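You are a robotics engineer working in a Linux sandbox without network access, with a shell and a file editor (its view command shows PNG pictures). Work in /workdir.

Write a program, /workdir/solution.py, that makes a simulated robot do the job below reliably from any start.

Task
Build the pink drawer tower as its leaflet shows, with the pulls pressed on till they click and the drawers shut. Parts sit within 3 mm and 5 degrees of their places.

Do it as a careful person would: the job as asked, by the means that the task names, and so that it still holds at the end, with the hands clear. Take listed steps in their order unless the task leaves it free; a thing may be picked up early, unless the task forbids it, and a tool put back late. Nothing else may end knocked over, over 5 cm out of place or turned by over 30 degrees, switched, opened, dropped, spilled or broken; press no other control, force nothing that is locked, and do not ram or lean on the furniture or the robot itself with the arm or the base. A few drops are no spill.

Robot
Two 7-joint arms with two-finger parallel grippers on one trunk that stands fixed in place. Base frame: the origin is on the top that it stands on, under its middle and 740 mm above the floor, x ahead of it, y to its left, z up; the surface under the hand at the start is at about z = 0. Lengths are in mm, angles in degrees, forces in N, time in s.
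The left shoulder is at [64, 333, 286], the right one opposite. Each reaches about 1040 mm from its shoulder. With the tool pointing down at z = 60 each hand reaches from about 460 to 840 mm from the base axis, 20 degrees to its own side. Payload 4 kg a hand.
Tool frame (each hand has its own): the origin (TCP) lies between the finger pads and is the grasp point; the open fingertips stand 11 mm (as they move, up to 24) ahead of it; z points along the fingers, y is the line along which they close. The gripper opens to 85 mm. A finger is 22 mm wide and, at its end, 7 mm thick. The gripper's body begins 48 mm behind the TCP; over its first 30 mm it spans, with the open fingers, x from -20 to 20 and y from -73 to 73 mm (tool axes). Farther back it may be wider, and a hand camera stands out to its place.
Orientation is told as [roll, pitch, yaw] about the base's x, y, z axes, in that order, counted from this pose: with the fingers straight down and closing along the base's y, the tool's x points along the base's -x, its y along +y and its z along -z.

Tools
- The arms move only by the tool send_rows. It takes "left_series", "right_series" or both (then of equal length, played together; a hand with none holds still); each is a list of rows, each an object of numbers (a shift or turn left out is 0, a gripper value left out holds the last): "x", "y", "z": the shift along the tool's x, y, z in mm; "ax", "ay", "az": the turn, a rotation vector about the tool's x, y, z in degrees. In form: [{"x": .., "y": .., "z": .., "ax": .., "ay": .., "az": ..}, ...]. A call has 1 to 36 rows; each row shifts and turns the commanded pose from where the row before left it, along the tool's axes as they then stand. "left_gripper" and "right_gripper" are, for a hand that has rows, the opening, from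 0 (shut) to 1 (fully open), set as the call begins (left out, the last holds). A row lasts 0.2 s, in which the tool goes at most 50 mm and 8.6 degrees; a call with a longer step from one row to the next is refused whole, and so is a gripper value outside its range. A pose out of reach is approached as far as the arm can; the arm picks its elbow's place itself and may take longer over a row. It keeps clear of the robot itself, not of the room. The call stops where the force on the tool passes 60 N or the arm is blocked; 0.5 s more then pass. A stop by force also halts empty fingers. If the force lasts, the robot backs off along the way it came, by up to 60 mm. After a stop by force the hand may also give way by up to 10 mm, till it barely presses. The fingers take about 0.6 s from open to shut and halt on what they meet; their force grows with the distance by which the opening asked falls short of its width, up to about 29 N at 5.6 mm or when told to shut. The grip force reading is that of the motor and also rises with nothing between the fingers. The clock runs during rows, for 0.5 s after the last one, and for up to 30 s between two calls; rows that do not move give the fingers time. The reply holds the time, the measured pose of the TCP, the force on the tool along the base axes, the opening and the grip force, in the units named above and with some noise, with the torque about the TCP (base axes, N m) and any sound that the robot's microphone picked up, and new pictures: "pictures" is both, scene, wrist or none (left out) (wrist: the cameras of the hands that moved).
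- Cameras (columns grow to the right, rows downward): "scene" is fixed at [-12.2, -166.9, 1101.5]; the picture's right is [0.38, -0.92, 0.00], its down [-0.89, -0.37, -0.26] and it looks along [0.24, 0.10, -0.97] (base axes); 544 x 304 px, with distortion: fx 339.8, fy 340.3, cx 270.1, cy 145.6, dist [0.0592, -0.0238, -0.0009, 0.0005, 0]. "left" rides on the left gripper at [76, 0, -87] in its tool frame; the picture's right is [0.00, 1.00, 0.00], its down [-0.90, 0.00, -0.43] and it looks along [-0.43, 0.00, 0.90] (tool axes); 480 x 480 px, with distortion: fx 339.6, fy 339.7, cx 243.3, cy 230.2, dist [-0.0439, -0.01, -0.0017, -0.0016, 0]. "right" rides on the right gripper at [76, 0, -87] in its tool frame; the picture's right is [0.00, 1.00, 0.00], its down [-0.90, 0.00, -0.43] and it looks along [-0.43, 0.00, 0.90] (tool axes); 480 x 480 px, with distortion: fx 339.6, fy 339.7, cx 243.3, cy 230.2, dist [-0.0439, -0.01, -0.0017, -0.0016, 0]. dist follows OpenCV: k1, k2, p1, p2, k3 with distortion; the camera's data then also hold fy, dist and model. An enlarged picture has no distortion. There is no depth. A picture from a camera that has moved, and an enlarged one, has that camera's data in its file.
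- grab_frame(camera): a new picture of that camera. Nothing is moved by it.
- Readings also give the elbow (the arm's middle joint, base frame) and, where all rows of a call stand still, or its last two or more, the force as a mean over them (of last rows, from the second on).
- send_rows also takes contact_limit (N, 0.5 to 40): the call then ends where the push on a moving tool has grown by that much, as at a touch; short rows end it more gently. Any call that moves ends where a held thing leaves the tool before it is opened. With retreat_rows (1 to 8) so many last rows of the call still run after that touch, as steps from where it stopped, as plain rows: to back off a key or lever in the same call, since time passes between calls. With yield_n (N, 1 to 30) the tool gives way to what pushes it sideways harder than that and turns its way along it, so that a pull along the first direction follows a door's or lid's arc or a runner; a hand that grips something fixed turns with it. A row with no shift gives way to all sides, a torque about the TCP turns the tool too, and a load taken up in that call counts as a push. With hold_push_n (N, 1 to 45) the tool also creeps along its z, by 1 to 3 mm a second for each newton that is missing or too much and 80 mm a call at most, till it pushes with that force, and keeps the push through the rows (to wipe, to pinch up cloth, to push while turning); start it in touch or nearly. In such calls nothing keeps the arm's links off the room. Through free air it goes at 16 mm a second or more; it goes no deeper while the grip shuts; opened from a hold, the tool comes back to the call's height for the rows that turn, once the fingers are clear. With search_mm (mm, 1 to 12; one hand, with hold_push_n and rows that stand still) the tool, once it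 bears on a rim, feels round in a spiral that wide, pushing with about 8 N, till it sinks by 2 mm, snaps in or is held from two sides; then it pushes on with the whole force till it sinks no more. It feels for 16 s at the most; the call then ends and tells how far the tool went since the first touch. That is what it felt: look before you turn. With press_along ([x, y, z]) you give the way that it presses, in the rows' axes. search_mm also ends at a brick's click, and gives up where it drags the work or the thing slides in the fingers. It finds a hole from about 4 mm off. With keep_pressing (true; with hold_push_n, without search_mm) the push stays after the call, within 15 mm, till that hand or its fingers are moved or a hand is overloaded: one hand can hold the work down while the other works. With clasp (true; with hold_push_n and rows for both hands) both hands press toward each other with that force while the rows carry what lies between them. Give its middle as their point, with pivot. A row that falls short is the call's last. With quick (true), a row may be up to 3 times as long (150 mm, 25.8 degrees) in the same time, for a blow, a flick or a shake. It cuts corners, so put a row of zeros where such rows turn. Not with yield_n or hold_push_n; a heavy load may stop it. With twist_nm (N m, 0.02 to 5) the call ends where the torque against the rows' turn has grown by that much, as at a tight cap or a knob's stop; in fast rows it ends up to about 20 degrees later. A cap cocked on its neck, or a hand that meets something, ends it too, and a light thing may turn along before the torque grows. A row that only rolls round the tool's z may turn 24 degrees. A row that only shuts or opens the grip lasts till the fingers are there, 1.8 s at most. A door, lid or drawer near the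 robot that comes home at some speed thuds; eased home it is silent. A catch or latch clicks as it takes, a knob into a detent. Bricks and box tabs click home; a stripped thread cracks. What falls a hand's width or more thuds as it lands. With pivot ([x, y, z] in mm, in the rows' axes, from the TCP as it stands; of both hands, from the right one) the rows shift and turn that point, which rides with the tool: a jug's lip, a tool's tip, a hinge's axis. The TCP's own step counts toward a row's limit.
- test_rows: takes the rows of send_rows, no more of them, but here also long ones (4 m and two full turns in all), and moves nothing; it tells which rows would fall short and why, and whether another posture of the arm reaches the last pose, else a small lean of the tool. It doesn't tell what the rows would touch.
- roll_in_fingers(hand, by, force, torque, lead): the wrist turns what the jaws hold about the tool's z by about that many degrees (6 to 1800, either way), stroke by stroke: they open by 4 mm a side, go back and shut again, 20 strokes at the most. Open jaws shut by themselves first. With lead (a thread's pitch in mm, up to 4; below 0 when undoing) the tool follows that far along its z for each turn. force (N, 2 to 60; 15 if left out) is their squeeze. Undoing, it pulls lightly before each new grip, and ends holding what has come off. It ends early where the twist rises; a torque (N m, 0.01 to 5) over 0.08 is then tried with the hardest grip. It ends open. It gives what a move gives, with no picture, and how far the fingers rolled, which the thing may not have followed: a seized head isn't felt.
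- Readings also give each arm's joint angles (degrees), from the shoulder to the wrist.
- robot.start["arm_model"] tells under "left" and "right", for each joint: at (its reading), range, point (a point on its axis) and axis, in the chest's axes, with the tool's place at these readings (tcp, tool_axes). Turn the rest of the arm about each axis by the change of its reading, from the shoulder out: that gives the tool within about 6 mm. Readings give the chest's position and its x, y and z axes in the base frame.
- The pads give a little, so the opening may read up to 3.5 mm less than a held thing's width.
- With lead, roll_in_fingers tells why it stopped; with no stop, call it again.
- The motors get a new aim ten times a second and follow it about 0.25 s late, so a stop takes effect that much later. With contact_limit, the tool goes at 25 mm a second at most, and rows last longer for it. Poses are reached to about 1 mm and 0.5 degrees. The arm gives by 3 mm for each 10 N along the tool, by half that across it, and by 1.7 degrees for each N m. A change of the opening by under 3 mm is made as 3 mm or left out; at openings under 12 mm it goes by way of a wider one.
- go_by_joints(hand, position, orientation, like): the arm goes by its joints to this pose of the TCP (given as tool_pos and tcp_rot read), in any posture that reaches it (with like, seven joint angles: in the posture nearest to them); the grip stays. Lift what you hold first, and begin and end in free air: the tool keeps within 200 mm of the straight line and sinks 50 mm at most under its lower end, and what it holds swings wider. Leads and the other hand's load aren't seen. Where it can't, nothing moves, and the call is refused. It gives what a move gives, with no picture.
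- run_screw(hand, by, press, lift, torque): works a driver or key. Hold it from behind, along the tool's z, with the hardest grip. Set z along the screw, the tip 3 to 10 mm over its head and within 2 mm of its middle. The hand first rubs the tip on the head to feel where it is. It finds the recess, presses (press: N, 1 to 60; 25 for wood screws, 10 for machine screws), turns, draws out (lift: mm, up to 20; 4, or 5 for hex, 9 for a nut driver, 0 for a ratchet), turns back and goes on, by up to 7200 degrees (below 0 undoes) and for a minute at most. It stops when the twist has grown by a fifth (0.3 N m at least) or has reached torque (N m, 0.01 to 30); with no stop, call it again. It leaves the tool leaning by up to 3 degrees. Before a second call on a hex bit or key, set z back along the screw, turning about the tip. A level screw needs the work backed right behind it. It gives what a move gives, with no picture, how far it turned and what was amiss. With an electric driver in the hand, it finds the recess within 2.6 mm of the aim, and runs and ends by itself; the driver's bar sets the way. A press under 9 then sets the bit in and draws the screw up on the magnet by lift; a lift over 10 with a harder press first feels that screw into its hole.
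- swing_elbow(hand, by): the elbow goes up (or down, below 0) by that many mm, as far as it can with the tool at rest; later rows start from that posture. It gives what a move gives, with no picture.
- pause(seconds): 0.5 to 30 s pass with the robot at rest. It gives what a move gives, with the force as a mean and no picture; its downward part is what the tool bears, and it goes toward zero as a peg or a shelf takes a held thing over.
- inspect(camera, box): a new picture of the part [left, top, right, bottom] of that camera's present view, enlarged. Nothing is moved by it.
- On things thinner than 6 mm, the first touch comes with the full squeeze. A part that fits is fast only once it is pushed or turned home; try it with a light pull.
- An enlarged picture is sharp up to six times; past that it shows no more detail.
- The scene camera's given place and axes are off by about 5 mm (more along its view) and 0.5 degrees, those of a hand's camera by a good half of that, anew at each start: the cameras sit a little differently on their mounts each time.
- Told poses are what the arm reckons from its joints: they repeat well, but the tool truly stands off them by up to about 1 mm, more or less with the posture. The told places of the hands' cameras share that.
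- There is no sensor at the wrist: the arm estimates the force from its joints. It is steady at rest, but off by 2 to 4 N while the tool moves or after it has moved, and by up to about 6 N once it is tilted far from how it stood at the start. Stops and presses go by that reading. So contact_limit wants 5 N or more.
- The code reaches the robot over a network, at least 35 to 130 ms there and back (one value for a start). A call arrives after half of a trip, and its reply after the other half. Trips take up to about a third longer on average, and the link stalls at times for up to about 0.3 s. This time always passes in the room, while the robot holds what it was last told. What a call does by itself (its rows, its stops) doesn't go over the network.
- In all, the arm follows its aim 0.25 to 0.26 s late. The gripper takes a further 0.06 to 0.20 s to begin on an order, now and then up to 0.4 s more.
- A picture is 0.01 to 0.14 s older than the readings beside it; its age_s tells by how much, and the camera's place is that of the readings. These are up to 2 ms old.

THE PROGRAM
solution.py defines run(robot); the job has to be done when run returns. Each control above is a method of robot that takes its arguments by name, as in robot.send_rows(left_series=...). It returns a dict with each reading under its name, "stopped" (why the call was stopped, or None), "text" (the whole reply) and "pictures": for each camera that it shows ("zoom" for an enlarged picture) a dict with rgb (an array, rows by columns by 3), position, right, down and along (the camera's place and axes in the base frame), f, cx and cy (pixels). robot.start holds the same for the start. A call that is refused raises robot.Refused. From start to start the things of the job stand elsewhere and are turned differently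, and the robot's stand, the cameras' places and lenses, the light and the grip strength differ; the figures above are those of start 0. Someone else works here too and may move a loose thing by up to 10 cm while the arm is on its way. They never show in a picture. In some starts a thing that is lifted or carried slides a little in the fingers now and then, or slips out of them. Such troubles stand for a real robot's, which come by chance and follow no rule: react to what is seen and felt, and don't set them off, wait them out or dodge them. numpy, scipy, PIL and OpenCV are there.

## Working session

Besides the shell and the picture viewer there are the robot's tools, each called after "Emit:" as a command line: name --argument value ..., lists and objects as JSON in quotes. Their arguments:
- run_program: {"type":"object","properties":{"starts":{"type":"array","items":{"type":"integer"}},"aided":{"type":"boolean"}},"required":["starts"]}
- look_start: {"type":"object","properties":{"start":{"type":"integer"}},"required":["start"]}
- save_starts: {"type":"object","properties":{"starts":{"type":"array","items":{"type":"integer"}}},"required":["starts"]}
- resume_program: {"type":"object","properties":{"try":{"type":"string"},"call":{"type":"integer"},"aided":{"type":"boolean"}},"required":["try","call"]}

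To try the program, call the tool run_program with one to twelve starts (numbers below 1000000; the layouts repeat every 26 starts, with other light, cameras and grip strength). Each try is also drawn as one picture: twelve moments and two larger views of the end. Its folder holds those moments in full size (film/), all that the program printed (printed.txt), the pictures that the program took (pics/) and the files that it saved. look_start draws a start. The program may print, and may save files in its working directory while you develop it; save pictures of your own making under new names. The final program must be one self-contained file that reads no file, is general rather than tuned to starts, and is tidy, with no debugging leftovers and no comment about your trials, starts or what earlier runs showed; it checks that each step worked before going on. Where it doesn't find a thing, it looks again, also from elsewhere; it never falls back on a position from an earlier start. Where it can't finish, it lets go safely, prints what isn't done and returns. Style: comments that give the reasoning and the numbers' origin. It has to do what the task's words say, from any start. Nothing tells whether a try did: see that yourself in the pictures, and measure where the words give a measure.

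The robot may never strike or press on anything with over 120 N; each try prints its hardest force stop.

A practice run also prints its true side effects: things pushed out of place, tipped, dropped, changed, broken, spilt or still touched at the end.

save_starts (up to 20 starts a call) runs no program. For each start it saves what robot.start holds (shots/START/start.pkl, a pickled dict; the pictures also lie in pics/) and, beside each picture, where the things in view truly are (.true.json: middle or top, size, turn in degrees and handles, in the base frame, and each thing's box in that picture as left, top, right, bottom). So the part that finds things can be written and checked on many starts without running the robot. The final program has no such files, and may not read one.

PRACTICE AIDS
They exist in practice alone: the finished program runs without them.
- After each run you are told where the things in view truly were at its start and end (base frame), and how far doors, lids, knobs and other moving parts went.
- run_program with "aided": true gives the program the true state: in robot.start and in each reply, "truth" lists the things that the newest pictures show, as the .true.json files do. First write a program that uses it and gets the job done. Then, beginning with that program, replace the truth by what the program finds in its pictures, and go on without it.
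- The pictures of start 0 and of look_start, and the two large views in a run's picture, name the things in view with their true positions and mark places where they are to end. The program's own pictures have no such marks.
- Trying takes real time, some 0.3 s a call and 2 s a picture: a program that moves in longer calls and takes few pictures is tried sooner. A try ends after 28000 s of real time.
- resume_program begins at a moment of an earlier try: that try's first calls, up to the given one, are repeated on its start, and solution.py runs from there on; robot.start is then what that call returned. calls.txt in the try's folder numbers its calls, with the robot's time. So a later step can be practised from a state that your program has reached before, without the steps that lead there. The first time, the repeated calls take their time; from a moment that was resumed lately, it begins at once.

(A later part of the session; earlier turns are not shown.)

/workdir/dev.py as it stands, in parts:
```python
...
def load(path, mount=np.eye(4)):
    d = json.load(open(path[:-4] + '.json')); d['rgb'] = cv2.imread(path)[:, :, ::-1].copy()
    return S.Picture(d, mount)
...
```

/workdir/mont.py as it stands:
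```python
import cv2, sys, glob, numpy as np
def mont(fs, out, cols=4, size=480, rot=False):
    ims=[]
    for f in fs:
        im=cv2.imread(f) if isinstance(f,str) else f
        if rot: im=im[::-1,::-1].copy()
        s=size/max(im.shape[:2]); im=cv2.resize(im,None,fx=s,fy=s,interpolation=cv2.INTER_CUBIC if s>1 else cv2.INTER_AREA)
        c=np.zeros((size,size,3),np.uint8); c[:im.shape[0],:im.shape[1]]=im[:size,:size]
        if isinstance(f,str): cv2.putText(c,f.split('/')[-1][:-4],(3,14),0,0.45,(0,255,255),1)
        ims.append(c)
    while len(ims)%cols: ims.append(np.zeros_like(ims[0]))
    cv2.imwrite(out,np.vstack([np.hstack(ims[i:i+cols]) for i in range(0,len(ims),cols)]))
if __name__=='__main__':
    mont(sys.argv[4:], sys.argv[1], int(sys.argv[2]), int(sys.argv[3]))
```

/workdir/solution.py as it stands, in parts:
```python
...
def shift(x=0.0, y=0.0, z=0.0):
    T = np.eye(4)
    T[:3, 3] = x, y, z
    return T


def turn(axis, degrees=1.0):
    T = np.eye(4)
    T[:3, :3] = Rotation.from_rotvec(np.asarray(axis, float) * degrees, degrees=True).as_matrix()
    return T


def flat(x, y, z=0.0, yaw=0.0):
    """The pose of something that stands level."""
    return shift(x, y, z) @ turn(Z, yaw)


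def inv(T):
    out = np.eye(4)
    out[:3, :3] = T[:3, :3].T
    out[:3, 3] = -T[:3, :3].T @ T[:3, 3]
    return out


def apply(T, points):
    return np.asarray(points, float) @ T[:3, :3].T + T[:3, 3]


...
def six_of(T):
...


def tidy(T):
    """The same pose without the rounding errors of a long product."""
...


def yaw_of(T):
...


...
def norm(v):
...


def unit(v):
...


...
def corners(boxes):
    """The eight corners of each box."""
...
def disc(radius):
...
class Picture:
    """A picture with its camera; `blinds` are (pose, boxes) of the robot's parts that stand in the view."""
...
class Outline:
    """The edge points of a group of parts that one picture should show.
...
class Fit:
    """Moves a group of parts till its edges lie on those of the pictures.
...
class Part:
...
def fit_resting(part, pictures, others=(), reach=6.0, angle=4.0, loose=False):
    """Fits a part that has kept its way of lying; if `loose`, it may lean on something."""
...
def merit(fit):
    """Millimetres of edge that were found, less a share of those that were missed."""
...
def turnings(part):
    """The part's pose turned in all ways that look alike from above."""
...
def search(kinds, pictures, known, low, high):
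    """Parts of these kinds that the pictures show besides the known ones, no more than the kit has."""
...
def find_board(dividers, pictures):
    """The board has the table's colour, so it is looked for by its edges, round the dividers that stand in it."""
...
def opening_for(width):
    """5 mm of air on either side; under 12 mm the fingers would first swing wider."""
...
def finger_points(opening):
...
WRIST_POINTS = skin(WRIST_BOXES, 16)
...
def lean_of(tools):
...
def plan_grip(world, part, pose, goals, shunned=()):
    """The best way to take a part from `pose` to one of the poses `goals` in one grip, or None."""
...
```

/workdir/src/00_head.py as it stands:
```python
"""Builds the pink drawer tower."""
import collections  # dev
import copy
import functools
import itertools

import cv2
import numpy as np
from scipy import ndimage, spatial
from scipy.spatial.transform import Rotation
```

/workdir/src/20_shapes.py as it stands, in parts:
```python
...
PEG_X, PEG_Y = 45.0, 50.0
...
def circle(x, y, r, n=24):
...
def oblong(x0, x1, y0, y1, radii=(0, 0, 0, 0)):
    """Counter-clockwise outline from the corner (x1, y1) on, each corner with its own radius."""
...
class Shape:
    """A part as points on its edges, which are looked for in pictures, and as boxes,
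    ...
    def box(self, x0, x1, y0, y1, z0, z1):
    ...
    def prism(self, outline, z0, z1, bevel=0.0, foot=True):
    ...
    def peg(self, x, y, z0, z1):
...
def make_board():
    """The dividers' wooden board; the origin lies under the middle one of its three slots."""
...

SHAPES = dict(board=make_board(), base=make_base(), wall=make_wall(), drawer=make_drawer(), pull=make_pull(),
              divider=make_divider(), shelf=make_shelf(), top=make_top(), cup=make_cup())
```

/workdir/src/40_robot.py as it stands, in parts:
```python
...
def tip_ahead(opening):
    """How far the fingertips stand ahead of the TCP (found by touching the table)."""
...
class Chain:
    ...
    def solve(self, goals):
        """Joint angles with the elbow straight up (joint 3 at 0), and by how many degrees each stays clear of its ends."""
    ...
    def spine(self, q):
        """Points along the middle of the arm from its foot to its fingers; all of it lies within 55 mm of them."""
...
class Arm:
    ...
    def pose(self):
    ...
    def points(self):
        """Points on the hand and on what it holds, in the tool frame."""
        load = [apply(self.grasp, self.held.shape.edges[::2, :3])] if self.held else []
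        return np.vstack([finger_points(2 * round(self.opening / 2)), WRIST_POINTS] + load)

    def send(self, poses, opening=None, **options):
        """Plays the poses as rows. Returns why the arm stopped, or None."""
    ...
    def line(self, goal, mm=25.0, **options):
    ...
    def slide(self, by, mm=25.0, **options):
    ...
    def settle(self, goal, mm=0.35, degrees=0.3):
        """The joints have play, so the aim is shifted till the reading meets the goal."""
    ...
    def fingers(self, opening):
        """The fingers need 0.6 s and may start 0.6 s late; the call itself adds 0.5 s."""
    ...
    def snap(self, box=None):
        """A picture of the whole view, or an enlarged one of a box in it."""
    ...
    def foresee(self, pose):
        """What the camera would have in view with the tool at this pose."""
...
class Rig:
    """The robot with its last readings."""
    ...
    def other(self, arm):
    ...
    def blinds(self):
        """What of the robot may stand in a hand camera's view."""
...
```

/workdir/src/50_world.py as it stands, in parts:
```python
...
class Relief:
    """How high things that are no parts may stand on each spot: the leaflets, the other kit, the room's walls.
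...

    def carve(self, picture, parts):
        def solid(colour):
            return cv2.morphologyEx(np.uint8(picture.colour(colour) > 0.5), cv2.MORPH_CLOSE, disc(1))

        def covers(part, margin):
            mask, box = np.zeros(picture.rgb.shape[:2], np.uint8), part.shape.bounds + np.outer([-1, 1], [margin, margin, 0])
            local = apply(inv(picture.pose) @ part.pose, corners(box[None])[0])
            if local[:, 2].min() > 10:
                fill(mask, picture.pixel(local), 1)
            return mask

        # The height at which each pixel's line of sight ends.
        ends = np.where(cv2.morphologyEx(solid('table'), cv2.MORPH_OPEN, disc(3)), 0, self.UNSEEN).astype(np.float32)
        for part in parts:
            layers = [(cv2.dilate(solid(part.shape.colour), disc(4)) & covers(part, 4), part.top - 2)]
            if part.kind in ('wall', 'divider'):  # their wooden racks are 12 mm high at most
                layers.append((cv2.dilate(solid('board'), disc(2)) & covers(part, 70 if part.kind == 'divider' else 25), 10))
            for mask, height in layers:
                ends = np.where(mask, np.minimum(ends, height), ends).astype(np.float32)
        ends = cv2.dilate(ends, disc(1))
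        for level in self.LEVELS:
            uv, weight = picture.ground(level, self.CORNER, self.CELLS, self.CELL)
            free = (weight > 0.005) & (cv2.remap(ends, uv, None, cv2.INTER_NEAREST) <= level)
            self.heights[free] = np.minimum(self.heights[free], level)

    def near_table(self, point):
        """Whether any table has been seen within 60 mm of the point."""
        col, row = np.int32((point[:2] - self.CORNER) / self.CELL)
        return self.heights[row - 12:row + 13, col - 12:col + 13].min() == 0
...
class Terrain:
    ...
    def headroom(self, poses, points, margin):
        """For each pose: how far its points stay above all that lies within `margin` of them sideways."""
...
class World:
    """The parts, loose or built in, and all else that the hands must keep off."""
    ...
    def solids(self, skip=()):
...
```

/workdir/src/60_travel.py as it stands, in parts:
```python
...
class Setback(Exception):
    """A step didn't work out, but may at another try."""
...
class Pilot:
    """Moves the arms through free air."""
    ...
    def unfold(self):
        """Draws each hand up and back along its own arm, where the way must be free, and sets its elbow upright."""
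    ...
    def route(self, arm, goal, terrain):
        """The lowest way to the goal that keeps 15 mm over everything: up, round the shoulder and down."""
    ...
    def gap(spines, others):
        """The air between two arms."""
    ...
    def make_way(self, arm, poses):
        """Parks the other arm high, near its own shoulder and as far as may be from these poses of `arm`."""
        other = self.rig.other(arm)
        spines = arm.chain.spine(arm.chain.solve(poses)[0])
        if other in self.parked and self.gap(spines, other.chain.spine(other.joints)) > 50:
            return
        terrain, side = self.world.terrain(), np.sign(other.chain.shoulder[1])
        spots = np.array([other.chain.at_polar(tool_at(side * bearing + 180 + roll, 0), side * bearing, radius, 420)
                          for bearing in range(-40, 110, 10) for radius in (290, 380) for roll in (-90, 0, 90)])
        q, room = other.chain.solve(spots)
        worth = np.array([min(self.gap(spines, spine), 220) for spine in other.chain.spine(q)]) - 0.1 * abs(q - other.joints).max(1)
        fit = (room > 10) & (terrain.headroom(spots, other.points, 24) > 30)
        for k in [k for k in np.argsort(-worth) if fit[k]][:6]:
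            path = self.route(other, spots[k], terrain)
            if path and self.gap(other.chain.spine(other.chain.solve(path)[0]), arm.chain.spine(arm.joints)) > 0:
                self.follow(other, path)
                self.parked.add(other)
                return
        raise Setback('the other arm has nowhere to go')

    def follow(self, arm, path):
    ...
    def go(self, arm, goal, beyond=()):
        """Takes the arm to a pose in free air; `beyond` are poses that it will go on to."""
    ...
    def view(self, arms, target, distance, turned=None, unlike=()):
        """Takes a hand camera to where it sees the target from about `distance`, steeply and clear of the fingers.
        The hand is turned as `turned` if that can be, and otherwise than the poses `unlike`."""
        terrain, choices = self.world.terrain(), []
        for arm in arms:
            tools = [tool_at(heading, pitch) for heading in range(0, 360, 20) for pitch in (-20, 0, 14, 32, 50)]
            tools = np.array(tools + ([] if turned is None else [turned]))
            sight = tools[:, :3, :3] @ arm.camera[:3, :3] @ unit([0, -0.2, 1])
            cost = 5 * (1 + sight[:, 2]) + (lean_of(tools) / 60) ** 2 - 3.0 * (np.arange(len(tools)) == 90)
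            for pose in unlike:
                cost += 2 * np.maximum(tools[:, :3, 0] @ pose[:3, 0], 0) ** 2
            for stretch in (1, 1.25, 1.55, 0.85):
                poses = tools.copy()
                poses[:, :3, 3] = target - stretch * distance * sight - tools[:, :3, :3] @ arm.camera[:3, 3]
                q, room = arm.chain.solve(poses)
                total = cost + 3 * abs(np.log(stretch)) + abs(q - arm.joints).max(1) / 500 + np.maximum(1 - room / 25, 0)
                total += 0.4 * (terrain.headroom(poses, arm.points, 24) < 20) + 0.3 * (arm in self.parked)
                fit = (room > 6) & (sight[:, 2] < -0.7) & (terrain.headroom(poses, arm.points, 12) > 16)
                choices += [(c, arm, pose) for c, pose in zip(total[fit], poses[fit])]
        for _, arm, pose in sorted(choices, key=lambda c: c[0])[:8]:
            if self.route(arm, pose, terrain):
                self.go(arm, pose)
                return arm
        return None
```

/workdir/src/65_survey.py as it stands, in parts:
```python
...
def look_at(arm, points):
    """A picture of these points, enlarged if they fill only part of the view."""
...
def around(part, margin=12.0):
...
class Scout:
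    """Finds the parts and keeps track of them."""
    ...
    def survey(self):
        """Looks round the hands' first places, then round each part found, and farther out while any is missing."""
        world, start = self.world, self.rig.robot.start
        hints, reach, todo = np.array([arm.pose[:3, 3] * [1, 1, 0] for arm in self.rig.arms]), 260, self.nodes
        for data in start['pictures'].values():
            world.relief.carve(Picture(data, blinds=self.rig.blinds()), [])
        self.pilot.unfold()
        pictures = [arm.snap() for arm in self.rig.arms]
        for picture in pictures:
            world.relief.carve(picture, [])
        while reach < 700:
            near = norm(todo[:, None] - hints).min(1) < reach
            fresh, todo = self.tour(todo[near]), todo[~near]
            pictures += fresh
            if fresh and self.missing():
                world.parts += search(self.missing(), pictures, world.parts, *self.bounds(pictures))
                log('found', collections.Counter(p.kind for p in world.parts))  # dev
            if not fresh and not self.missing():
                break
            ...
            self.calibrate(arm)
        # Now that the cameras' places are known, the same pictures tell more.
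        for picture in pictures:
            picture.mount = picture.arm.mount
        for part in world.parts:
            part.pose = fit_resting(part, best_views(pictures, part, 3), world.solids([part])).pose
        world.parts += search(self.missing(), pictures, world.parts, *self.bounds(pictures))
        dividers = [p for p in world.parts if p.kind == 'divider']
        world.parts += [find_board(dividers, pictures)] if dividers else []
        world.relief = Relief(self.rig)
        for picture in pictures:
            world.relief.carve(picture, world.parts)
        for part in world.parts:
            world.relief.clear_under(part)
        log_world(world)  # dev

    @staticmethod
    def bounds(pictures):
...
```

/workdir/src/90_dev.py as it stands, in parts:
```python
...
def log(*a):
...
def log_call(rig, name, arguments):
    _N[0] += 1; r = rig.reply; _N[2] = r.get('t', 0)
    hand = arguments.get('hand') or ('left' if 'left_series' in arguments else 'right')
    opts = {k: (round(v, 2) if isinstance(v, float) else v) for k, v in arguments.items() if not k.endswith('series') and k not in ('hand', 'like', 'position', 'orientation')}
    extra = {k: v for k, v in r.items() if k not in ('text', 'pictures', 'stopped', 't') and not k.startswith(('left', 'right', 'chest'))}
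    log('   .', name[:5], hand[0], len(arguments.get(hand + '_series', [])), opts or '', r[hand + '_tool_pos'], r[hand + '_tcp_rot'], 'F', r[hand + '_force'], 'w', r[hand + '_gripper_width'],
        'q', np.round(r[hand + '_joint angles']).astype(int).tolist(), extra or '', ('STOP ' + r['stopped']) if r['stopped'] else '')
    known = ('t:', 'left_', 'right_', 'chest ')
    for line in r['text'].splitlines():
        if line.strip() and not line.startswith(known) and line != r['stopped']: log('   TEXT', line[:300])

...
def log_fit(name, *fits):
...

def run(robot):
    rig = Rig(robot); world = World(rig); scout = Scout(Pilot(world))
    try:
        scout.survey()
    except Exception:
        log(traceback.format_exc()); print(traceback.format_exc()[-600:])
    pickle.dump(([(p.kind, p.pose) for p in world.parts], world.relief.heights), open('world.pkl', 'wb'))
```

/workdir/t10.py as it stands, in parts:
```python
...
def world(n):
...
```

```bash
cd /workdir && cat > /tmp/v.py <<'E'
import pickle, numpy as np, cv2, sys
ims=[]
for n in (15,18):
    parts,h=pickle.load(open(f'runs/011_start{n}/world.pkl','rb'))
    v=np.interp(h,[0,12,50,100,300,2000],[0,50,110,160,225,255]).astype(np.uint8)
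    im=cv2.applyColorMap(np.ascontiguousarray(v.T[::-1,::-1]),cv2.COLORMAP_TURBO)
    im=cv2.resize(im,None,fx=2,fy=2,interpolation=cv2.INTER_NEAREST)
    for x,y in {15:[(325,133),(386,-377)],18:[(303,620),(259,170)]}[n]:
        cv2.circle(im,(int(880-(y+1100)/2.5),int(480-(x+200)/2.5)),5,(255,255,255),-1)
    ims.append(im)
cv2.imwrite('tmp/v.png',np.vstack(ims))
E
python3 /tmp/v.py; grep -v 'joints allow' runs/011_start18/log.txt | cut -c1-170 | head -20
```

```text
[   0     1]    . send_ l 1  [432.8, 521.2, 354.7] [0.0, -0.1, 0.0] F [0.1, 0.2, -1.3] w 85.1 q [-2, 16, 34, 82, -9, 85, -144]  
[   1     2]    . send_ l 4  [353.3, 481.1, 400.1] [0.1, -0.2, 0.0] F [1.7, 0.7, -1.6] w 85.1 q [4, 1, 33, 88, -1, 90, -151]  
[   1     3]    . send_ r 1  [369.9, 67.1, 346.4] [0.0, 0.0, -0.1] F [-0.4, 1.2, -0.3] w 85.1 q [52, 27, -1, 64, 0, 89, 128]  
[   2     5]    . send_ r 8  [263.4, -69.9, 400.2] [0.1, -0.1, 0.0] F [1.0, 0.2, 0.7] w 85.1 q [49, 2, -3, 87, 0, 90, 128]  
[   4    14]    . go_by l 0  [353.7, 481.3, 399.7] [0.1, -0.2, -152.5] F [-0.2, 0.8, -2.0] w 85.1 q [-18, 2, 10, 87, 0, 91, 0]  
[   7    26]    . go_by r 0  [262.7, -69.8, 399.9] [0.1, 0.1, 128.2] F [0.5, -0.3, 1.6] w 85.1 q [51, 2, -1, 87, 0, 91, -104]  
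[   9    30]    . send_ l 15  [259.6, 508.3, 318.1] [-0.2, 14.2, 179.8] F [0.1, -0.1, 0.2] w 85.1 q [-24, -14, 24, 117, -5, 66, 49]  
[  11    34]    . send_ l 15  [300.8, 389.8, 318.2] [-0.2, 13.7, 100.0] F [-1.4, 1.4, -1.5] w 85.1 q [-3, -7, 24, 112, -11, 78, 110]  
[  12    36]    . send_ l 7  [454.5, 383.0, 318.1] [-0.1, 14.0, 119.8] F [-1.3, 0.1, -1.1] w 85.1 q [0, 10, 22, 96, -18, 74, 87]  
[  14    40]    . send_ l 11  [432.1, 526.5, 318.4] [-0.3, 14.1, 159.7] F [-0.7, -0.2, -0.7] w 85.1 q [-10, 10, 32, 96, -19, 69, 67]  
[  14    40]    . swing l 0 {'by': 100} [432.1, 526.4, 318.6] [-0.3, 14.1, 159.7] F [-0.6, 0.0, -0.8] w 85.1 q [-10, 10, 32, 96, -19, 69, 67]  
[  14    40]    TEXT left hand out of reach, approached as far as the arm can: row 1
[  16    44]    . send_ l 14  [441.6, 647.0, 318.1] [-0.1, 13.9, -140.0] F [-0.6, -0.4, 0.2] w 85.1 q [-8, 18, 44, 88, -16, 65, 14]  
[  16    46]    . swing l 0 {'by': 100} [441.5, 647.0, 318.1] [-0.1, 13.9, -140.1] F [0.0, -0.2, -0.1] w 85.1 q [-21, 16, 26, 88, -9, 64, 8]  
[  16    46]    TEXT left hand out of reach, approached as far as the arm can: row 1
[  18    48]    . send_ l 7  [285.0, 634.2, 317.9] [0.4, 14.2, -119.5] F [0.5, 0.1, 0.1] w 85.1 q [-21, -1, 32, 107, 2, 60, -9]  
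[  20    53]    . send_ l 19  [610.6, 542.3, 318.7] [0.1, 14.1, 140.2] F [-1.0, 1.0, 0.3] w 85.1 q [-24, 35, 7, 57, -18, 84, 71]  
[  22    58]    . send_ l 19  [454.7, 313.3, 288.2] [0.1, 32.2, 100.3] F [-0.4, -0.2, 0.1] w 85.1 q [-24, 16, -3, 101, -32, 73, 113]  
[  25    64]    . send_ l 21  [303.5, 620.0, 420.6] [0.1, -0.1, 140.4] F [0.6, 0.5, 0.0] w 85.1 q [-38, 9, 14, 76, -2, 95, 92]  
[  26    68]    . send_ r 16  [259.6, 169.8, 318.7] [-0.2, 14.2, 179.5] F [0.8, -1.1, 1.6] w 85.1 q [69, 30, -12, 67, 20, 82, -83]  
```

View /workdir/tmp/v.png

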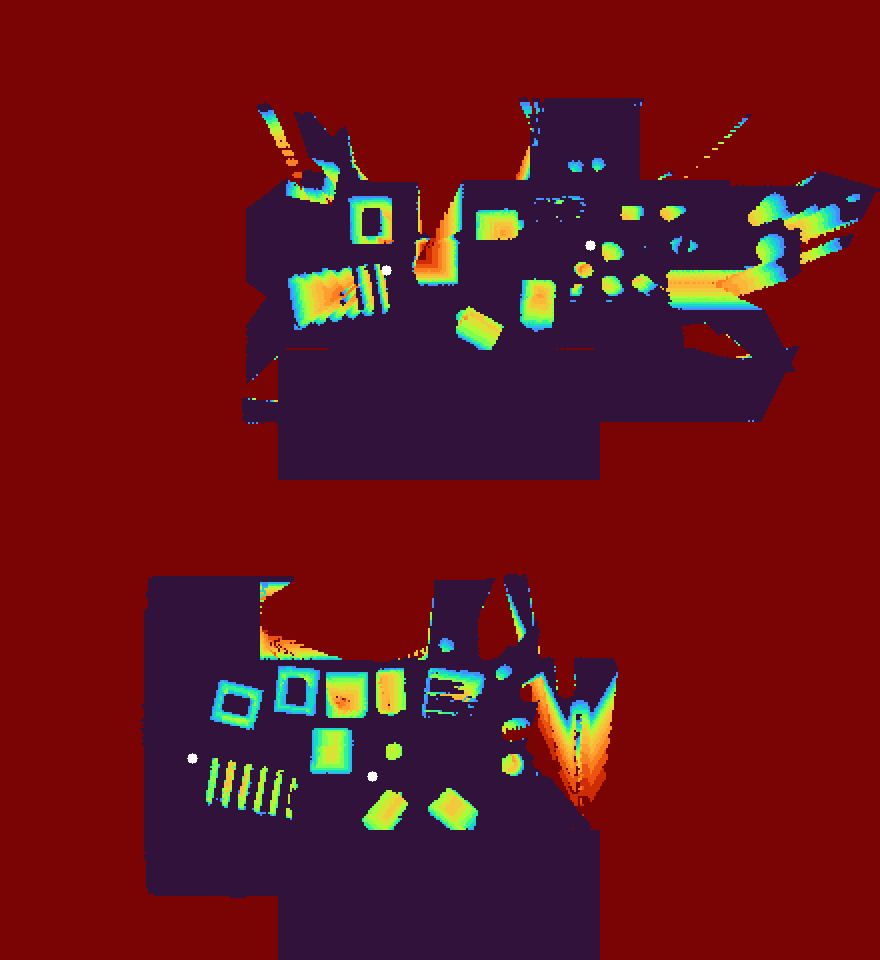

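```bash
cd /workdir && ls runs/005_start21/pics | head -80 | tr '\n' ' '; ls tmp | head -100 | tr '\n' ' '
```

```text
000_left.json 000_left.png 000_right.json 000_right.png 000_scene.json 000_scene.png 005_right.json 005_right.png 006_zoom.json 006_zoom.png 010_right.json 010_right.png 011_zoom.json 011_zoom.png 015_right.json 015_right.png 016_zoom.json 016_zoom.png 020_right.json 020_right.png 021_zoom.json 021_zoom.png 025_right.json 025_right.png 026_zoom.json 026_zoom.png 029_right.json 029_right.png 030_zoom.json 030_zoom.png 035_right.json 035_right.png 036_zoom.json 036_zoom.png 040_right.json 040_right.png 041_zoom.json 041_zoom.png 045_right.json 045_right.png 046_zoom.json 046_zoom.png 050_right.json 050_right.png 051_zoom.json 051_zoom.png 055_right.json 055_right.png 056_zoom.json 056_zoom.png 060_right.json 060_right.png 061_zoom.json 061_zoom.png 065_right.json 065_right.png 066_zoom.json 066_zoom.png 070_right.json 070_right.png 071_zoom.json 071_zoom.png 076_left.json 076_left.png 077_zoom.json 077_zoom.png 081_left.json 081_left.png 082_zoom.json 082_zoom.png 086_left.json 086_left.png 087_zoom.json 087_zoom.png 090_left.json 090_left.png 091_zoom.json 091_zoom.png 095_left.json 095_left.png a.png a.txt b.png b.txt base.py c.png found0.pkl found1.pkl found10.pkl found11.pkl found12.pkl found13.pkl found14.pkl found16.pkl found17.pkl found18.pkl found19.pkl found2.pkl found21.pkl found22.pkl found23.pkl found24.pkl found25.pkl found3.pkl found4.pkl found5.pkl found6.pkl found7.pkl found8.pkl found9.pkl m.png m005.pkl mos0.png mos1.png mos2.png mos3.png prof scenes0.png scenes18.png scenes9.png survey_prog.py v.png world0.pkl world1.pkl world10.pkl world11.pkl world12.pkl world13.pkl world14.pkl world16.pkl world17.pkl world18.pkl world19.pkl world2.pkl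 world21.pkl world22.pkl world23.pkl world24.pkl world25.pkl world3.pkl world4.pkl world5.pkl world6.pkl world7.pkl world8.pkl world9.pkl zooms.png 
```

```bash
cd /workdir && python3 mont.py tmp/a.png 6 240 runs/005_start21/pics/*_zoom.png; ls runs
```

```text
003_start21
004_start21
005_start21
006_start21
007_start21
008_start18
008_start21
009_start0
009_start1
009_start10
009_start11
009_start2
009_start3
009_start4
009_start5
009_start6
009_start7
009_start8
009_start9
010_start12
010_start13
010_start14
010_start15
010_start16
010_start17
010_start19
010_start20
010_start22
010_start23
010_start24
010_start25
011_start15
011_start18
011_start8
```

View /workdir/tmp/a.png

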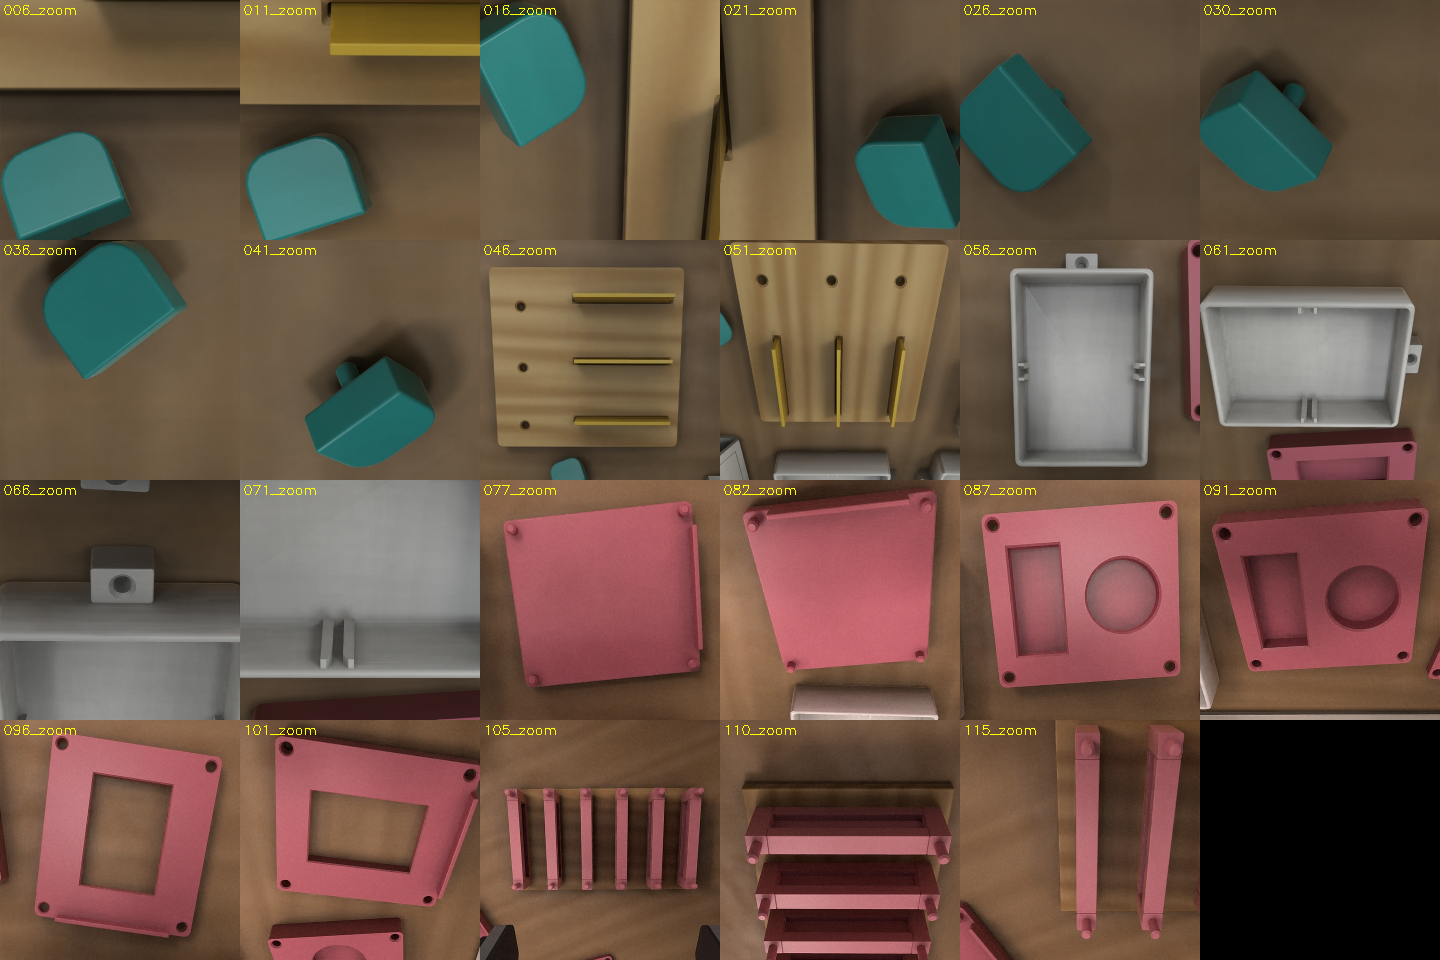

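```bash
cd /workdir && python3 - <<'E'
import json,glob
seen={}
for n in range(26):
    for f in glob.glob(f'shots/{n}/pics/*.true.json'):
        d=json.load(open(f))
        L=d if isinstance(d,list) else d.get('things',d)
        for t in L:
            seen.setdefault(t['name'],[]).append(t)
for k,v in seen.items():
    print(k,len(v),{a:b for a,b in v[0].items() if a not in('name','box')})
E
```

```text
tower base 78 {'centre': [326.0, -59.0, 9.0], 'size': [102.0, 112.0, 18.0], 'yaw': -95.0, 'tilt': 0, 'foot_top_z': [0.0, 18.0]}
side wall 468 {'centre': [182.0, -14.0, 33.0], 'size': [12.0, 112.0, 49.0], 'yaw': -86.0, 'tilt': 0, 'foot_top_z': [8.0, 57.0]}
tower drawer 234 {'centre': [182.0, -145.0, 15.0], 'size': [76.0, 119.0, 30.0], 'yaw': 13.0, 'tilt': 0, 'foot_top_z': [0.0, 30.0]}
drawer divider 234 {'centre': [403.0, -327.0, 17.0], 'size': [69.0, 3.0, 25.0], 'yaw': -95.0, 'tilt': 0, 'foot_top_z': [4.0, 29.0]}
tower shelf 156 {'centre': [421.0, 88.0, 9.0], 'size': [102.0, 112.0, 17.0], 'yaw': -90.0, 'tilt': 0, 'foot_top_z': [0.0, 17.0]}
tower top 78 {'centre': [471.0, -38.0, 8.0], 'size': [102.0, 112.0, 16.0], 'yaw': -88.0, 'tilt': 0, 'foot_top_z': [0.0, 16.0]}
```

```bash
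cd /workdir && python3 mont.py tmp/a.png 3 480 runs/005_start21/pics/{110,071,061}_zoom.png
```

```text
(no output)
```

View /workdir/tmp/a.png

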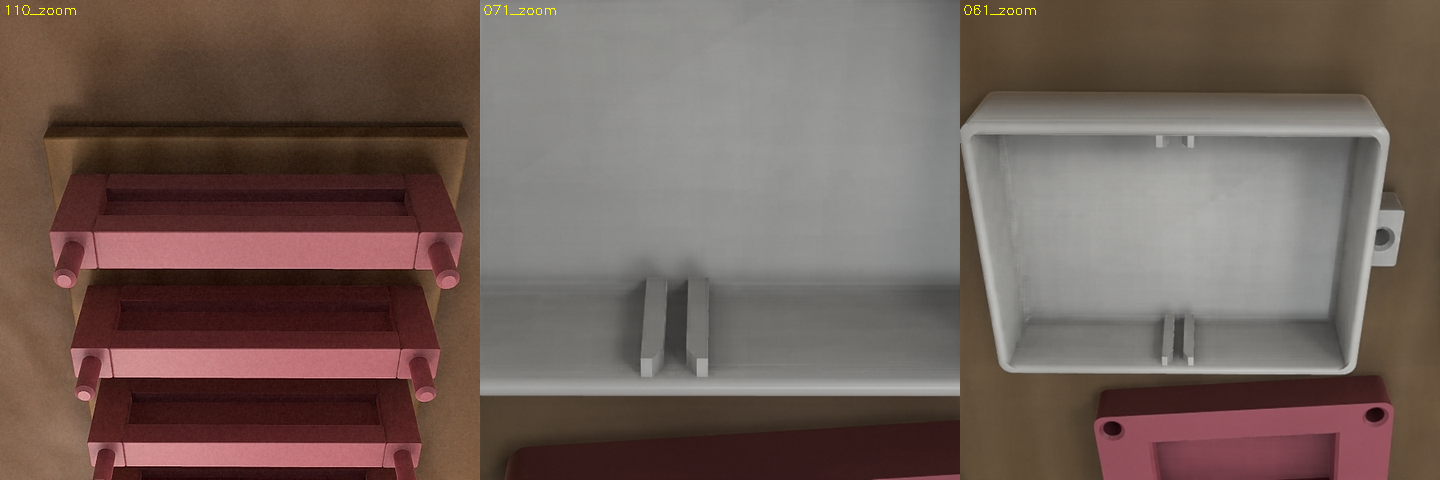

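```bash
cd /workdir && python3 - <<'E'
import re
def sub(f, a, b):
    s=open(f).read(); assert s.count(a)==1, (f,a,s.count(a)); open(f,'w').write(s.replace(a,b))
# shapes: rack footing
sub('src/20_shapes.py', '''SHAPES = dict(board=make_board(), base''', '''def make_rack():
    """The stretch of the wooden peg board on which one wall stands."""
    s = Shape('board')
    s.prism(oblong(-25, 25, -63, 63), 0, 8)
    s.box(-25, 25, -63, 63, 0, 8)
    for k in (-1, 1):
        s.peg(0, k * PEG_Y, 8, 15.5)
    return s


SHAPES = dict(board=make_board(), rack=make_rack(), base''')
# relief: slivers
sub('src/50_world.py', "    def carve(self, picture, parts):", "    def carve(self, picture, parts, doubt=1):\n        \"\"\"`doubt` is by how many pixels the camera's place may be off.\"\"\"")
sub('src/50_world.py', "ends = cv2.dilate(ends, disc(1))", "ends = cv2.dilate(ends, disc(doubt))")
sub('src/50_world.py', """            self.heights[free] = np.minimum(self.heights[free], level)
""", """            self.heights[free] = np.minimum(self.heights[free], level)
        # What is less than 100 mm wide is no wall of the room, and nothing on the table is taller than a leaflet.
        wide = cv2.morphologyEx(np.uint8(self.heights == self.UNSEEN), cv2.MORPH_OPEN, disc(50 / self.CELL))
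        self.heights[wide == 0] = np.minimum(self.heights[wide == 0], self.LEVELS[0])
""")
sub('src/40_robot.py', '''        """Points on the hand and on what it holds, in the tool frame."""
        load = [apply(self.grasp, self.held.shape.edges[::2, :3])] if self.held else []
        return np.vstack([finger_points(2 * round(self.opening / 2)), WRIST_POINTS] + load)
''', '''        """Points on the hand and on what it holds, in the tool frame; an empty hand gets room to open and shut."""
        if self.held:
            return np.vstack([finger_points(self.width), WRIST_POINTS, apply(self.grasp, self.held.shape.edges[::2, :3])])
        return np.vstack([finger_points(14), finger_points(50), finger_points(85), WRIST_POINTS])
''')
sub('src/60_travel.py', """        if other in self.parked and self.gap(spines, other.chain.spine(other.joints)) > 50:
            return
""", """        air = self.gap(spines, other.chain.spine(other.joints))
        if other in self.parked and air > 50:
            return
""")
sub('src/60_travel.py', "for bearing in range(-40, 110, 10)", "for bearing in range(-50, 110, 10)")
sub('src/60_travel.py', "for k in [k for k in np.argsort(-worth) if fit[k]][:6]:", "for k in [k for k in np.argsort(-worth) if fit[k] and worth[k] > -10][:12]:")
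sub('src/60_travel.py', """        raise Setback('the other arm has nowhere to go')
""", """        if air < 10:
            raise Setback('the other arm has nowhere to go')
""")
sub('src/60_travel.py', """            if self.route(arm, pose, terrain):
                self.go(arm, pose)
                return arm
        return None
""", """            with contextlib.suppress(Setback):
                self.go(arm, pose)
                return arm
        return None
""")
sub('src/00_head.py', "import copy\n", "import contextlib\nimport copy\n")
sub('src/65_survey.py', """        for data in start['pictures'].values():
            world.relief.carve(Picture(data, blinds=self.rig.blinds()), [])
        self.pilot.unfold()
        pictures = [arm.snap() for arm in self.rig.arms]
        for picture in pictures:
            world.relief.carve(picture, [])
""", """        overviews = [Picture(start['pictures']['scene'])]
        self.pilot.unfold()
        overviews.append(Picture(self.rig.robot.grab_frame(camera='scene')['pictures']['scene']))
        pictures = [arm.snap() for arm in self.rig.arms]
        for picture in overviews + pictures:
            world.relief.carve(picture, [], 2)
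""")
sub('src/65_survey.py', """        world.parts += [find_board(dividers, pictures)] if dividers else []
        world.relief = Relief(self.rig)
        for picture in pictures:
            world.relief.carve(picture, world.parts)
""", """        world.parts += [find_board(dividers, pictures)] if dividers else []
        world.relief = Relief(self.rig)
        for picture in overviews:
            world.relief.carve(picture, [], 5)
        for picture in pictures:
            world.relief.carve(picture, world.parts)
        world.parts += [Part('rack', flat(*p.pose[:2, 3], 0, yaw_of(p.pose))) for p in world.parts if p.kind == 'wall']
""")
E
cat > src/66_track.py <<'E'


# ------------------------------------------------------------------ close looks

SURE = 0.5  # a close look at a part that is there finds more than this share of its edges, a wrong guess less


class Watch:
    """Measures parts from near by, and finds again those that have gone."""

    def __init__(self, scout):
        self.scout, self.pilot, self.world = scout, scout.pilot, scout.world

    def lookout(self, arm, tool, members, pose, others, least):
        """Takes the hand, turned as `tool`, to a place near that pose from which the camera sees most of the members."""
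        terrain = self.world.terrain(tool[:3, 3], 460, 2.0)
        away = unit((tool[:3, :3] @ [-1, 0, -0.3]) * [1, 1, 0])
        back = unit(Z - tool[:3, 2])
        offsets = np.array([a * away + b * np.cross(Z, away) + c * back / back[2]
                            for a in (0, 35, 70) for b in (-45, 0, 45) for c in least + np.array([0, 35, 75])])
        poses = np.array([shift(*offset) @ tool for offset in offsets])
        fit = (terrain.headroom(poses, arm.points, 6) > 12) & (arm.chain.solve(poses)[1] > 3)
        worths = []
        for offset, at in zip(offsets[fit], poses[fit]):
            load = [(at @ arm.grasp, arm.held.shape.boxes)] if arm.held else []
            o = Outline(members, pose, arm.foresee(at), others + load)
            worths.append(np.log(1 + o.weight @ np.sqrt(o.scale)) - norm(offset) / 400)
        for k in np.argsort(worths)[::-1][:3]:
            with contextlib.suppress(Setback):
                return self.pilot.go(arm, poses[fit][k], [tool])
        self.pilot.go(arm, self.pilot.above(arm, tool, least + 30), [tool])

    def refit(self, part, pictures, loose=False):
        """Corrects a part's pose from close pictures; False if they don't show it there."""
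        others = self.world.solids([part])
        angle = 24 if part.kind == 'pull' else 6
        fits = [fit_resting(p, pictures, others, 8, angle, loose) for p in turnings(part)]
        fit = max(fits, key=merit)
        log_fit('see_' + part.kind, fit)  # dev
        log('    merits', [round(merit(f)) for f in fits], 'moved', np.round(six_of(inv(part.pose) @ fit.pose), 1))  # dev
        if fit.match > SURE:
            part.pose = fit.pose
        return fit.match > SURE

    def study(self, part):
        """Two close looks from different sides, which tell how a part lies even if it leans on something."""
        pictures, poses, arms = [], [], self.world.rig.arms
        while len(poses) < 2:
            arm = self.pilot.view(arms, part.middle, 150 + part.shape.radius, unlike=poses)
            if arm is None:
                break
            arms = [arm]
            poses.append(arm.pose)
            pictures.append(look_at(arm, around(part)))
        return bool(pictures) and self.refit(part, pictures, loose=True)

    def examine(self, part, arm, tool):
        """A look at a part on the way to taking it."""
        self.lookout(arm, tool, part.members, part.pose, self.world.solids([part]), 70)
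        return self.refit(part, [look_at(arm, around(part))])

    def refind(self, part):
        """Looks for a part that isn't where it was: near by first, then all over the table."""
        world, centre, pictures = self.world, part.middle * [1, 1, 0], []
        known = [p for p in world.parts if p is not part]
        nodes = sorted(self.scout.nodes, key=lambda n: norm(n - centre))
        for spots in ([centre, centre], nodes[:4], nodes[4:12], nodes[12:]):
            poses = []
            for spot in spots:
                arm = world.relief.near_table(spot) and self.pilot.view(world.rig.arms, spot, 360, unlike=poses[-1:])
                if arm:
                    poses.append(arm.pose)
                    pictures.append(arm.snap())
            for found in search([part.kind], pictures, known, *self.scout.bounds(pictures)) if pictures else []:
                log('  refound', part.kind, np.round(six_of(part.pose)), '->', np.round(six_of(found.pose)))  # dev
                part.pose = found.pose
                return
        raise Setback(f'a {part.kind} is nowhere to be seen')

    def in_hand(self, arm, picture):
        """Measures how the held part sits. The pads leave it free only to slide between them and to turn about their line."""
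        part, tool = arm.held, arm.pose
        pads = tool @ shift(z=tip_ahead(arm.width) - 8)
        fit = Fit(part.members, tool @ arm.grasp, [picture], (3, 0.5, 3, 0.7, 4, 0.7), (), pads, {0: (6, 1), 2: (6, 1), 4: (8, 2)})
        log_fit('hand_' + part.kind, fit)  # dev
        log('    slid', np.round(six_of(inv(pads) @ fit.pose @ inv(tool @ arm.grasp) @ pads), 2))  # dev
        if fit.match > 0.35:
            arm.grasp = inv(tool) @ fit.pose
        return fit.match > 0.35

    def frame(self):
        """The tower's pink parts, which are pegged together, as members of one group with the base's pose."""
        tower = self.world.tower
        return [(p.shape, inv(tower[0].pose) @ p.pose) for p in tower if p.shape.colour == 'pink'][-7:]

    def locate(self, pictures, load=()):
        """Measures where the tower stands now; it is light and slides at any touch."""
        world, base = self.world, self.world.tower[0]
        others = world.solids([p for p in world.tower if p.shape.colour == 'pink']) + list(load)
        level = flat(*base.pose[:2, 3], 0, yaw_of(base.pose))
        fit = Fit(self.frame(), level, pictures, (20, 20, 0.7, 0.25, 0.25, 20), others, spans={0: (8, 1.5), 1: (8, 1.5), 5: (5, 1)})
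        log_fit('tower', fit)  # dev
        log('    tower moved', np.round(six_of(inv(base.pose) @ fit.pose), 2))  # dev
        if fit.match < 0.35:
            return False
        motion = fit.pose @ inv(base.pose)
        for part in world.tower:
            part.pose = tidy(motion @ part.pose)
        return True
E
cat > src/70_hands.py <<'E'


# ------------------------------------------------------------------ taking and putting

TOUCH = 8.0  # N; the force reading wanders by up to 4 N while the arm moves


class Seat:
    """Where a part belongs: at `place` in the frame of the part `host`, or turned by one of `turns` from there.
    It meets its guides `entry` mm above."""

    def __init__(self, kind, host, place, entry, turns=(0,)):
        self.kind, self.host, self.entry = kind, host, entry
        self.places = [place @ turn(Z, a) for a in turns]

    @property
    def goals(self):
        return [self.host.pose @ place for place in self.places]

    def miss(self, pose):
        """The shift and the turn by which a pose is off its place."""
        return min((six_of(inv(goal) @ pose) for goal in self.goals), key=lambda six: norm(six[3:]))


class Hands:
    def __init__(self, watch):
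        self.watch, self.pilot, self.world = watch, watch.pilot, watch.world

    def take(self, part, plan):
        """Lifts a part; False if the close look shows it otherwise than the plan had it."""
        arm, before = plan.arm, part.pose
        if not self.watch.examine(part, arm, before @ plan.grip):
            self.watch.refind(part)
            return False
        change = six_of(inv(before) @ part.pose)
        if norm(change[:3]) > 6 or norm(change[3:]) > 10:
            return False
        tool = part.pose @ plan.grip
        above = self.pilot.above(arm, tool)
        self.pilot.go(arm, above, [tool])
        arm.send([arm.aim] * 2, opening_for(plan.width))
        arm.settle(above, 0.6, 0.5)
        stopped = arm.slide(tool[:3, 3] - above[:3, 3], contact_limit=TOUCH)
        if stopped and arm.pose[2, 3] > tool[2, 3] + 1.5:
            arm.line(above)
            raise Setback(f'the fingers met something over the {part.kind}')
        arm.settle(tool, 0.6, 0.5)
        arm.fingers(0)
        if not -4 < arm.opening - plan.width < 1.5:
            arm.fingers(opening_for(plan.width))
            arm.line(above)
            raise Setback(f'the fingers missed the {part.kind}')
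        # The fingers have centred the part between them.
        off = apply(inv(arm.pose), tool[:3, 3])
        arm.held, arm.width, arm.grasp = part, plan.width, shift(y=-off[1]) @ inv(arm.pose) @ part.pose
        arm.slide(16 * Z, 4)
        arm.line(self.pilot.above(arm, arm.aim, 10))
        return True

    def release(self, arm):
        part, arm.held = arm.held, None
        part.pose = arm.pose @ arm.grasp
        arm.fingers(opening_for(arm.width))
        arm.line(self.pilot.above(arm, arm.aim))

    def put(self, arm, seat, k):
        """Sets the held part into its seat."""
        world, watch, part = self.world, self.watch, arm.held
        pinks = [p for p in world.tower if p.shape.colour == 'pink']
        members, skip = (seat.host.members, [seat.host]) if seat.host.kind == 'drawer' else (watch.frame(), pinks)
        watch.lookout(arm, seat.goals[k] @ inv(arm.grasp), members, seat.host.pose, world.solids(skip), seat.entry + 25)
        picture = arm.snap()
        near = look_at(arm, apply(arm.pose @ arm.grasp, corners(part.shape.bounds[None] + [[-8], [8]])[0])) if part.kind == 'pull' else picture
        if not watch.in_hand(arm, near):
            raise Setback('not in hand')
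        load = [(arm.pose @ arm.grasp, part.shape.boxes)]
        if not watch.locate([picture], load):
            raise Setback('no tower')
        if seat.host.kind == 'drawer':
            fit = Fit(members, seat.host.pose, [picture], (2, 3, 0.3, 0.2, 0.2, 2), world.solids(skip) + load, spans={0: (2, 1), 1: (6, 1)})
            log_fit('host', fit)  # dev
            log('    drawer moved', np.round(six_of(inv(seat.host.pose) @ fit.pose), 2))  # dev
            seat.host.pose = fit.pose
        out = 6.0 if part.kind == 'drawer' else 0.0
        tool = seat.goals[k] @ shift(y=-out) @ inv(arm.grasp)
        hover = shift(z=seat.entry + 4) @ tool
        self.pilot.go(arm, self.pilot.above(arm, hover, 12), [tool])
        arm.line(hover, 12)
        arm.settle(hover)
        arm.slide(-(seat.entry + 4 + 6) * Z, 3, contact_limit=TOUCH)
        log('    seat', np.round(six_of(inv(seat.goals[k]) @ arm.pose @ arm.grasp), 2))  # dev
        if part.kind == 'drawer':
            arm.slide(0.7 * Z)
            arm.slide(seat.host.pose[:3, 1] * (out + 0.5), 2, contact_limit=TOUCH)
        else:
            arm.send([arm.aim] * 10, hold_push_n=30 if part.kind == 'pull' else 12, press_along=(arm.aim[:3, :3].T @ -Z).tolist())
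        log('    seat', np.round(six_of(inv(seat.goals[k]) @ arm.pose @ arm.grasp), 2))  # dev
        self.release(arm)

    def check(self, arm, part, seat):
        """Looks whether the part sits in its place."""
        world, watch = self.world, self.watch
        watch.lookout(arm, arm.aim, part.members, part.pose, world.solids([part]), 25)
        picture = arm.snap()
        watch.locate([picture])
        near = look_at(arm, around(part)) if part.kind == 'pull' else picture
        fit = Fit(part.members, part.pose, [near], (3, 3, 3, 3, 3, 3), world.solids([part]), spans={0: (4, 1), 1: (4, 1), 2: (6, 1.5)})
        log_fit('check_' + part.kind, fit)  # dev
        log('    CHECK', part.kind, np.round(seat.miss(fit.pose), 2))  # dev
        part.pose = fit.pose
E
cat > src/80_job.py <<'E'


# ------------------------------------------------------------------ the job


class Job:
    def __init__(self, robot):
        self.rig = Rig(robot)
        self.world = World(self.rig)
        self.pilot = Pilot(self.world)
        self.scout = Scout(self.pilot)
        self.watch = Watch(self.scout)
        self.hands = Hands(self.watch)

    def seat(self, step):
        """The seat of the leaflet's next part."""
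        tower = self.world.tower
        level, n = divmod(step, 6)
        z = 8 + 42 * level
        if level == 3:
            return Seat('cup', tower[0], shift(0, 22, 132), 11, range(0, 360, 60))
        if n < 2:
            return Seat('wall', tower[0], shift(PEG_X * (2 * n - 1), 0, z), 7.5, (0, 180))
        if n == 2:
            return Seat('drawer', tower[0], shift(0, -1, z), 49)
        if n == 5:
            return Seat('shelf' if level < 2 else 'top', tower[0], shift(0, 0, z + 35), 14)
        drawer = [p for p in tower if p.kind == 'drawer'][-1]
        if n == 3:
            return Seat('pull', drawer, shift(0, -60, 14), 8.5)
        return Seat('divider', drawer, shift(0, 0, 2), 28, (0, 180))

    def install(self, seat):
        world, hands = self.world, self.hands
        front = apply(world.tower[0].pose, [0, -70, 0])
        for part in sorted((p for p in world.loose if p.kind == seat.kind), key=lambda p: norm(p.middle - front)):
            if part.kind == 'pull':
                self.watch.study(part)
            for _ in range(3):
                plan = plan_grip(world, part, part.pose, seat.goals)
                if plan is None:
                    break
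                log('PLAN', part.kind, np.round(part.middle), plan.arm.name, 'width', plan.width, 'worth', round(plan.worth, 2),  # dev
                    'leans', round(lean_of(part.pose @ plan.grip)), round(lean_of(seat.goals[plan.goal] @ plan.grip)))  # dev
                if hands.take(part, plan):
                    hands.put(plan.arm, seat, plan.goal)
                    hands.check(plan.arm, part, seat)
                    if part.kind != 'drawer':
                        part.pose = seat.goals[plan.goal]
                    world.tower.append(part)
                    return
        raise Setback(f'no {seat.kind} could be taken')

    def build(self):
        world = self.world
        if not world.tower:
            self.scout.survey()
            world.tower = [p for p in world.parts if p.kind == 'base']
            self.watch.study(world.tower[0])
        while len(world.tower) < 20:
            checkpoint(self)  # dev
            self.install(self.seat(len(world.tower) - 1))
E
python3 - <<'E'
s=open('/workdir/src/90_dev.py').read()
s=s[:s.index('def run(robot):')]
s=s.replace("        if line.strip() and not line.startswith(known)","        if line.strip() and 'joints allow' not in line and not line.startswith(known)")
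s+='''class Counted:
    """Counts the robot's calls, as calls.txt does."""
    def __init__(self, robot, start, n): self._r, self.start, self.n, self.Refused = robot, start, n, robot.Refused
    def __getattr__(self, name):
        def f(**k):
            self.n += 1
            return getattr(self._r, name)(**k)
        return f

def checkpoint(job):
    w, rig = job.world, job.rig
    state = dict(parts=[(p.kind, p.pose) for p in w.parts], tower=[w.parts.index(p) for p in w.tower], heights=w.relief.heights,
                 arms=[(a.mount, a.aim, a in job.pilot.parked) for a in rig.arms], n=rig.robot.n)
    pickle.dump(state, open(f'ck{len(w.tower):02d}.pkl', 'wb'))
    log(f'=== checkpoint {len(w.tower)} at call {rig.robot.n}')
    if len(w.tower) >= STOP_AT: raise SystemExit

def run(robot):
    if STATE:
        import base64, zlib
        start, state = pickle.loads(zlib.decompress(base64.b64decode(STATE)))
        start = {**start, **{k: v for k, v in robot.start.items() if k != 'pictures'}}
        job = Job(Counted(robot, start, state['n'])); w = job.world
        w.parts = [Part(*p) for p in state['parts']]; w.tower = [w.parts[k] for k in state['tower']]; w.relief.heights = state['heights']
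        for a, (mount, aim, parked) in zip(job.rig.arms, state['arms']):
            a.mount, a.aim, a.told_camera = mount, aim, start['told'][a.name]
            if parked: job.pilot.parked.add(a)
    else:
        start = robot.start
        job = Job(Counted(robot, start, 0))
    small = {**start, 'pictures': {k: {**v, 'rgb': 0 * np.asarray(v['rgb'])} for k, v in start['pictures'].items()}, 'told': {a.name: a.told_camera for a in job.rig.arms}}
    import zlib
    open('start.z', 'wb').write(zlib.compress(pickle.dumps(small)))
    try:
        job.build()
    except SystemExit:
        pass
    except Exception:
        log(traceback.format_exc()); print(traceback.format_exc()[-500:])
'''
open('/workdir/src/90_dev.py','w').write(s)
E
cat > build.sh <<'E'
#!/bin/bash
# ./build.sh [stop_at [run_dir checkpoint]]   |   ./build.sh final
cd /workdir
if [ "$1" = final ]; then cat src/[0-8]*.py | grep -v '# dev$' > solution.py; exit; fi
cat src/*.py > solution.py
python3 - "$@" <<'P' >> solution.py
import sys, pickle, zlib, base64, glob
a = sys.argv[1:]
print(f'\nSTOP_AT = {a[0] if a else 99}')
if len(a) > 1:
    d = glob.glob(f'runs/{a[1]}*')[0]
    start = pickle.loads(zlib.decompress(open(d + '/start.z', 'rb').read())); state = pickle.load(open(f'{d}/ck{int(a[2]):02d}.pkl', 'rb'))
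    print(f'STATE = "{base64.b64encode(zlib.compress(pickle.dumps((start, state)))).decode()}"')
    print('resume', d, 'call', state['n'], file=sys.stderr)
else:
    print('STATE = None')
P
python3 -c "import solution"
E
./build.sh 7
```

```text
(no output)
```

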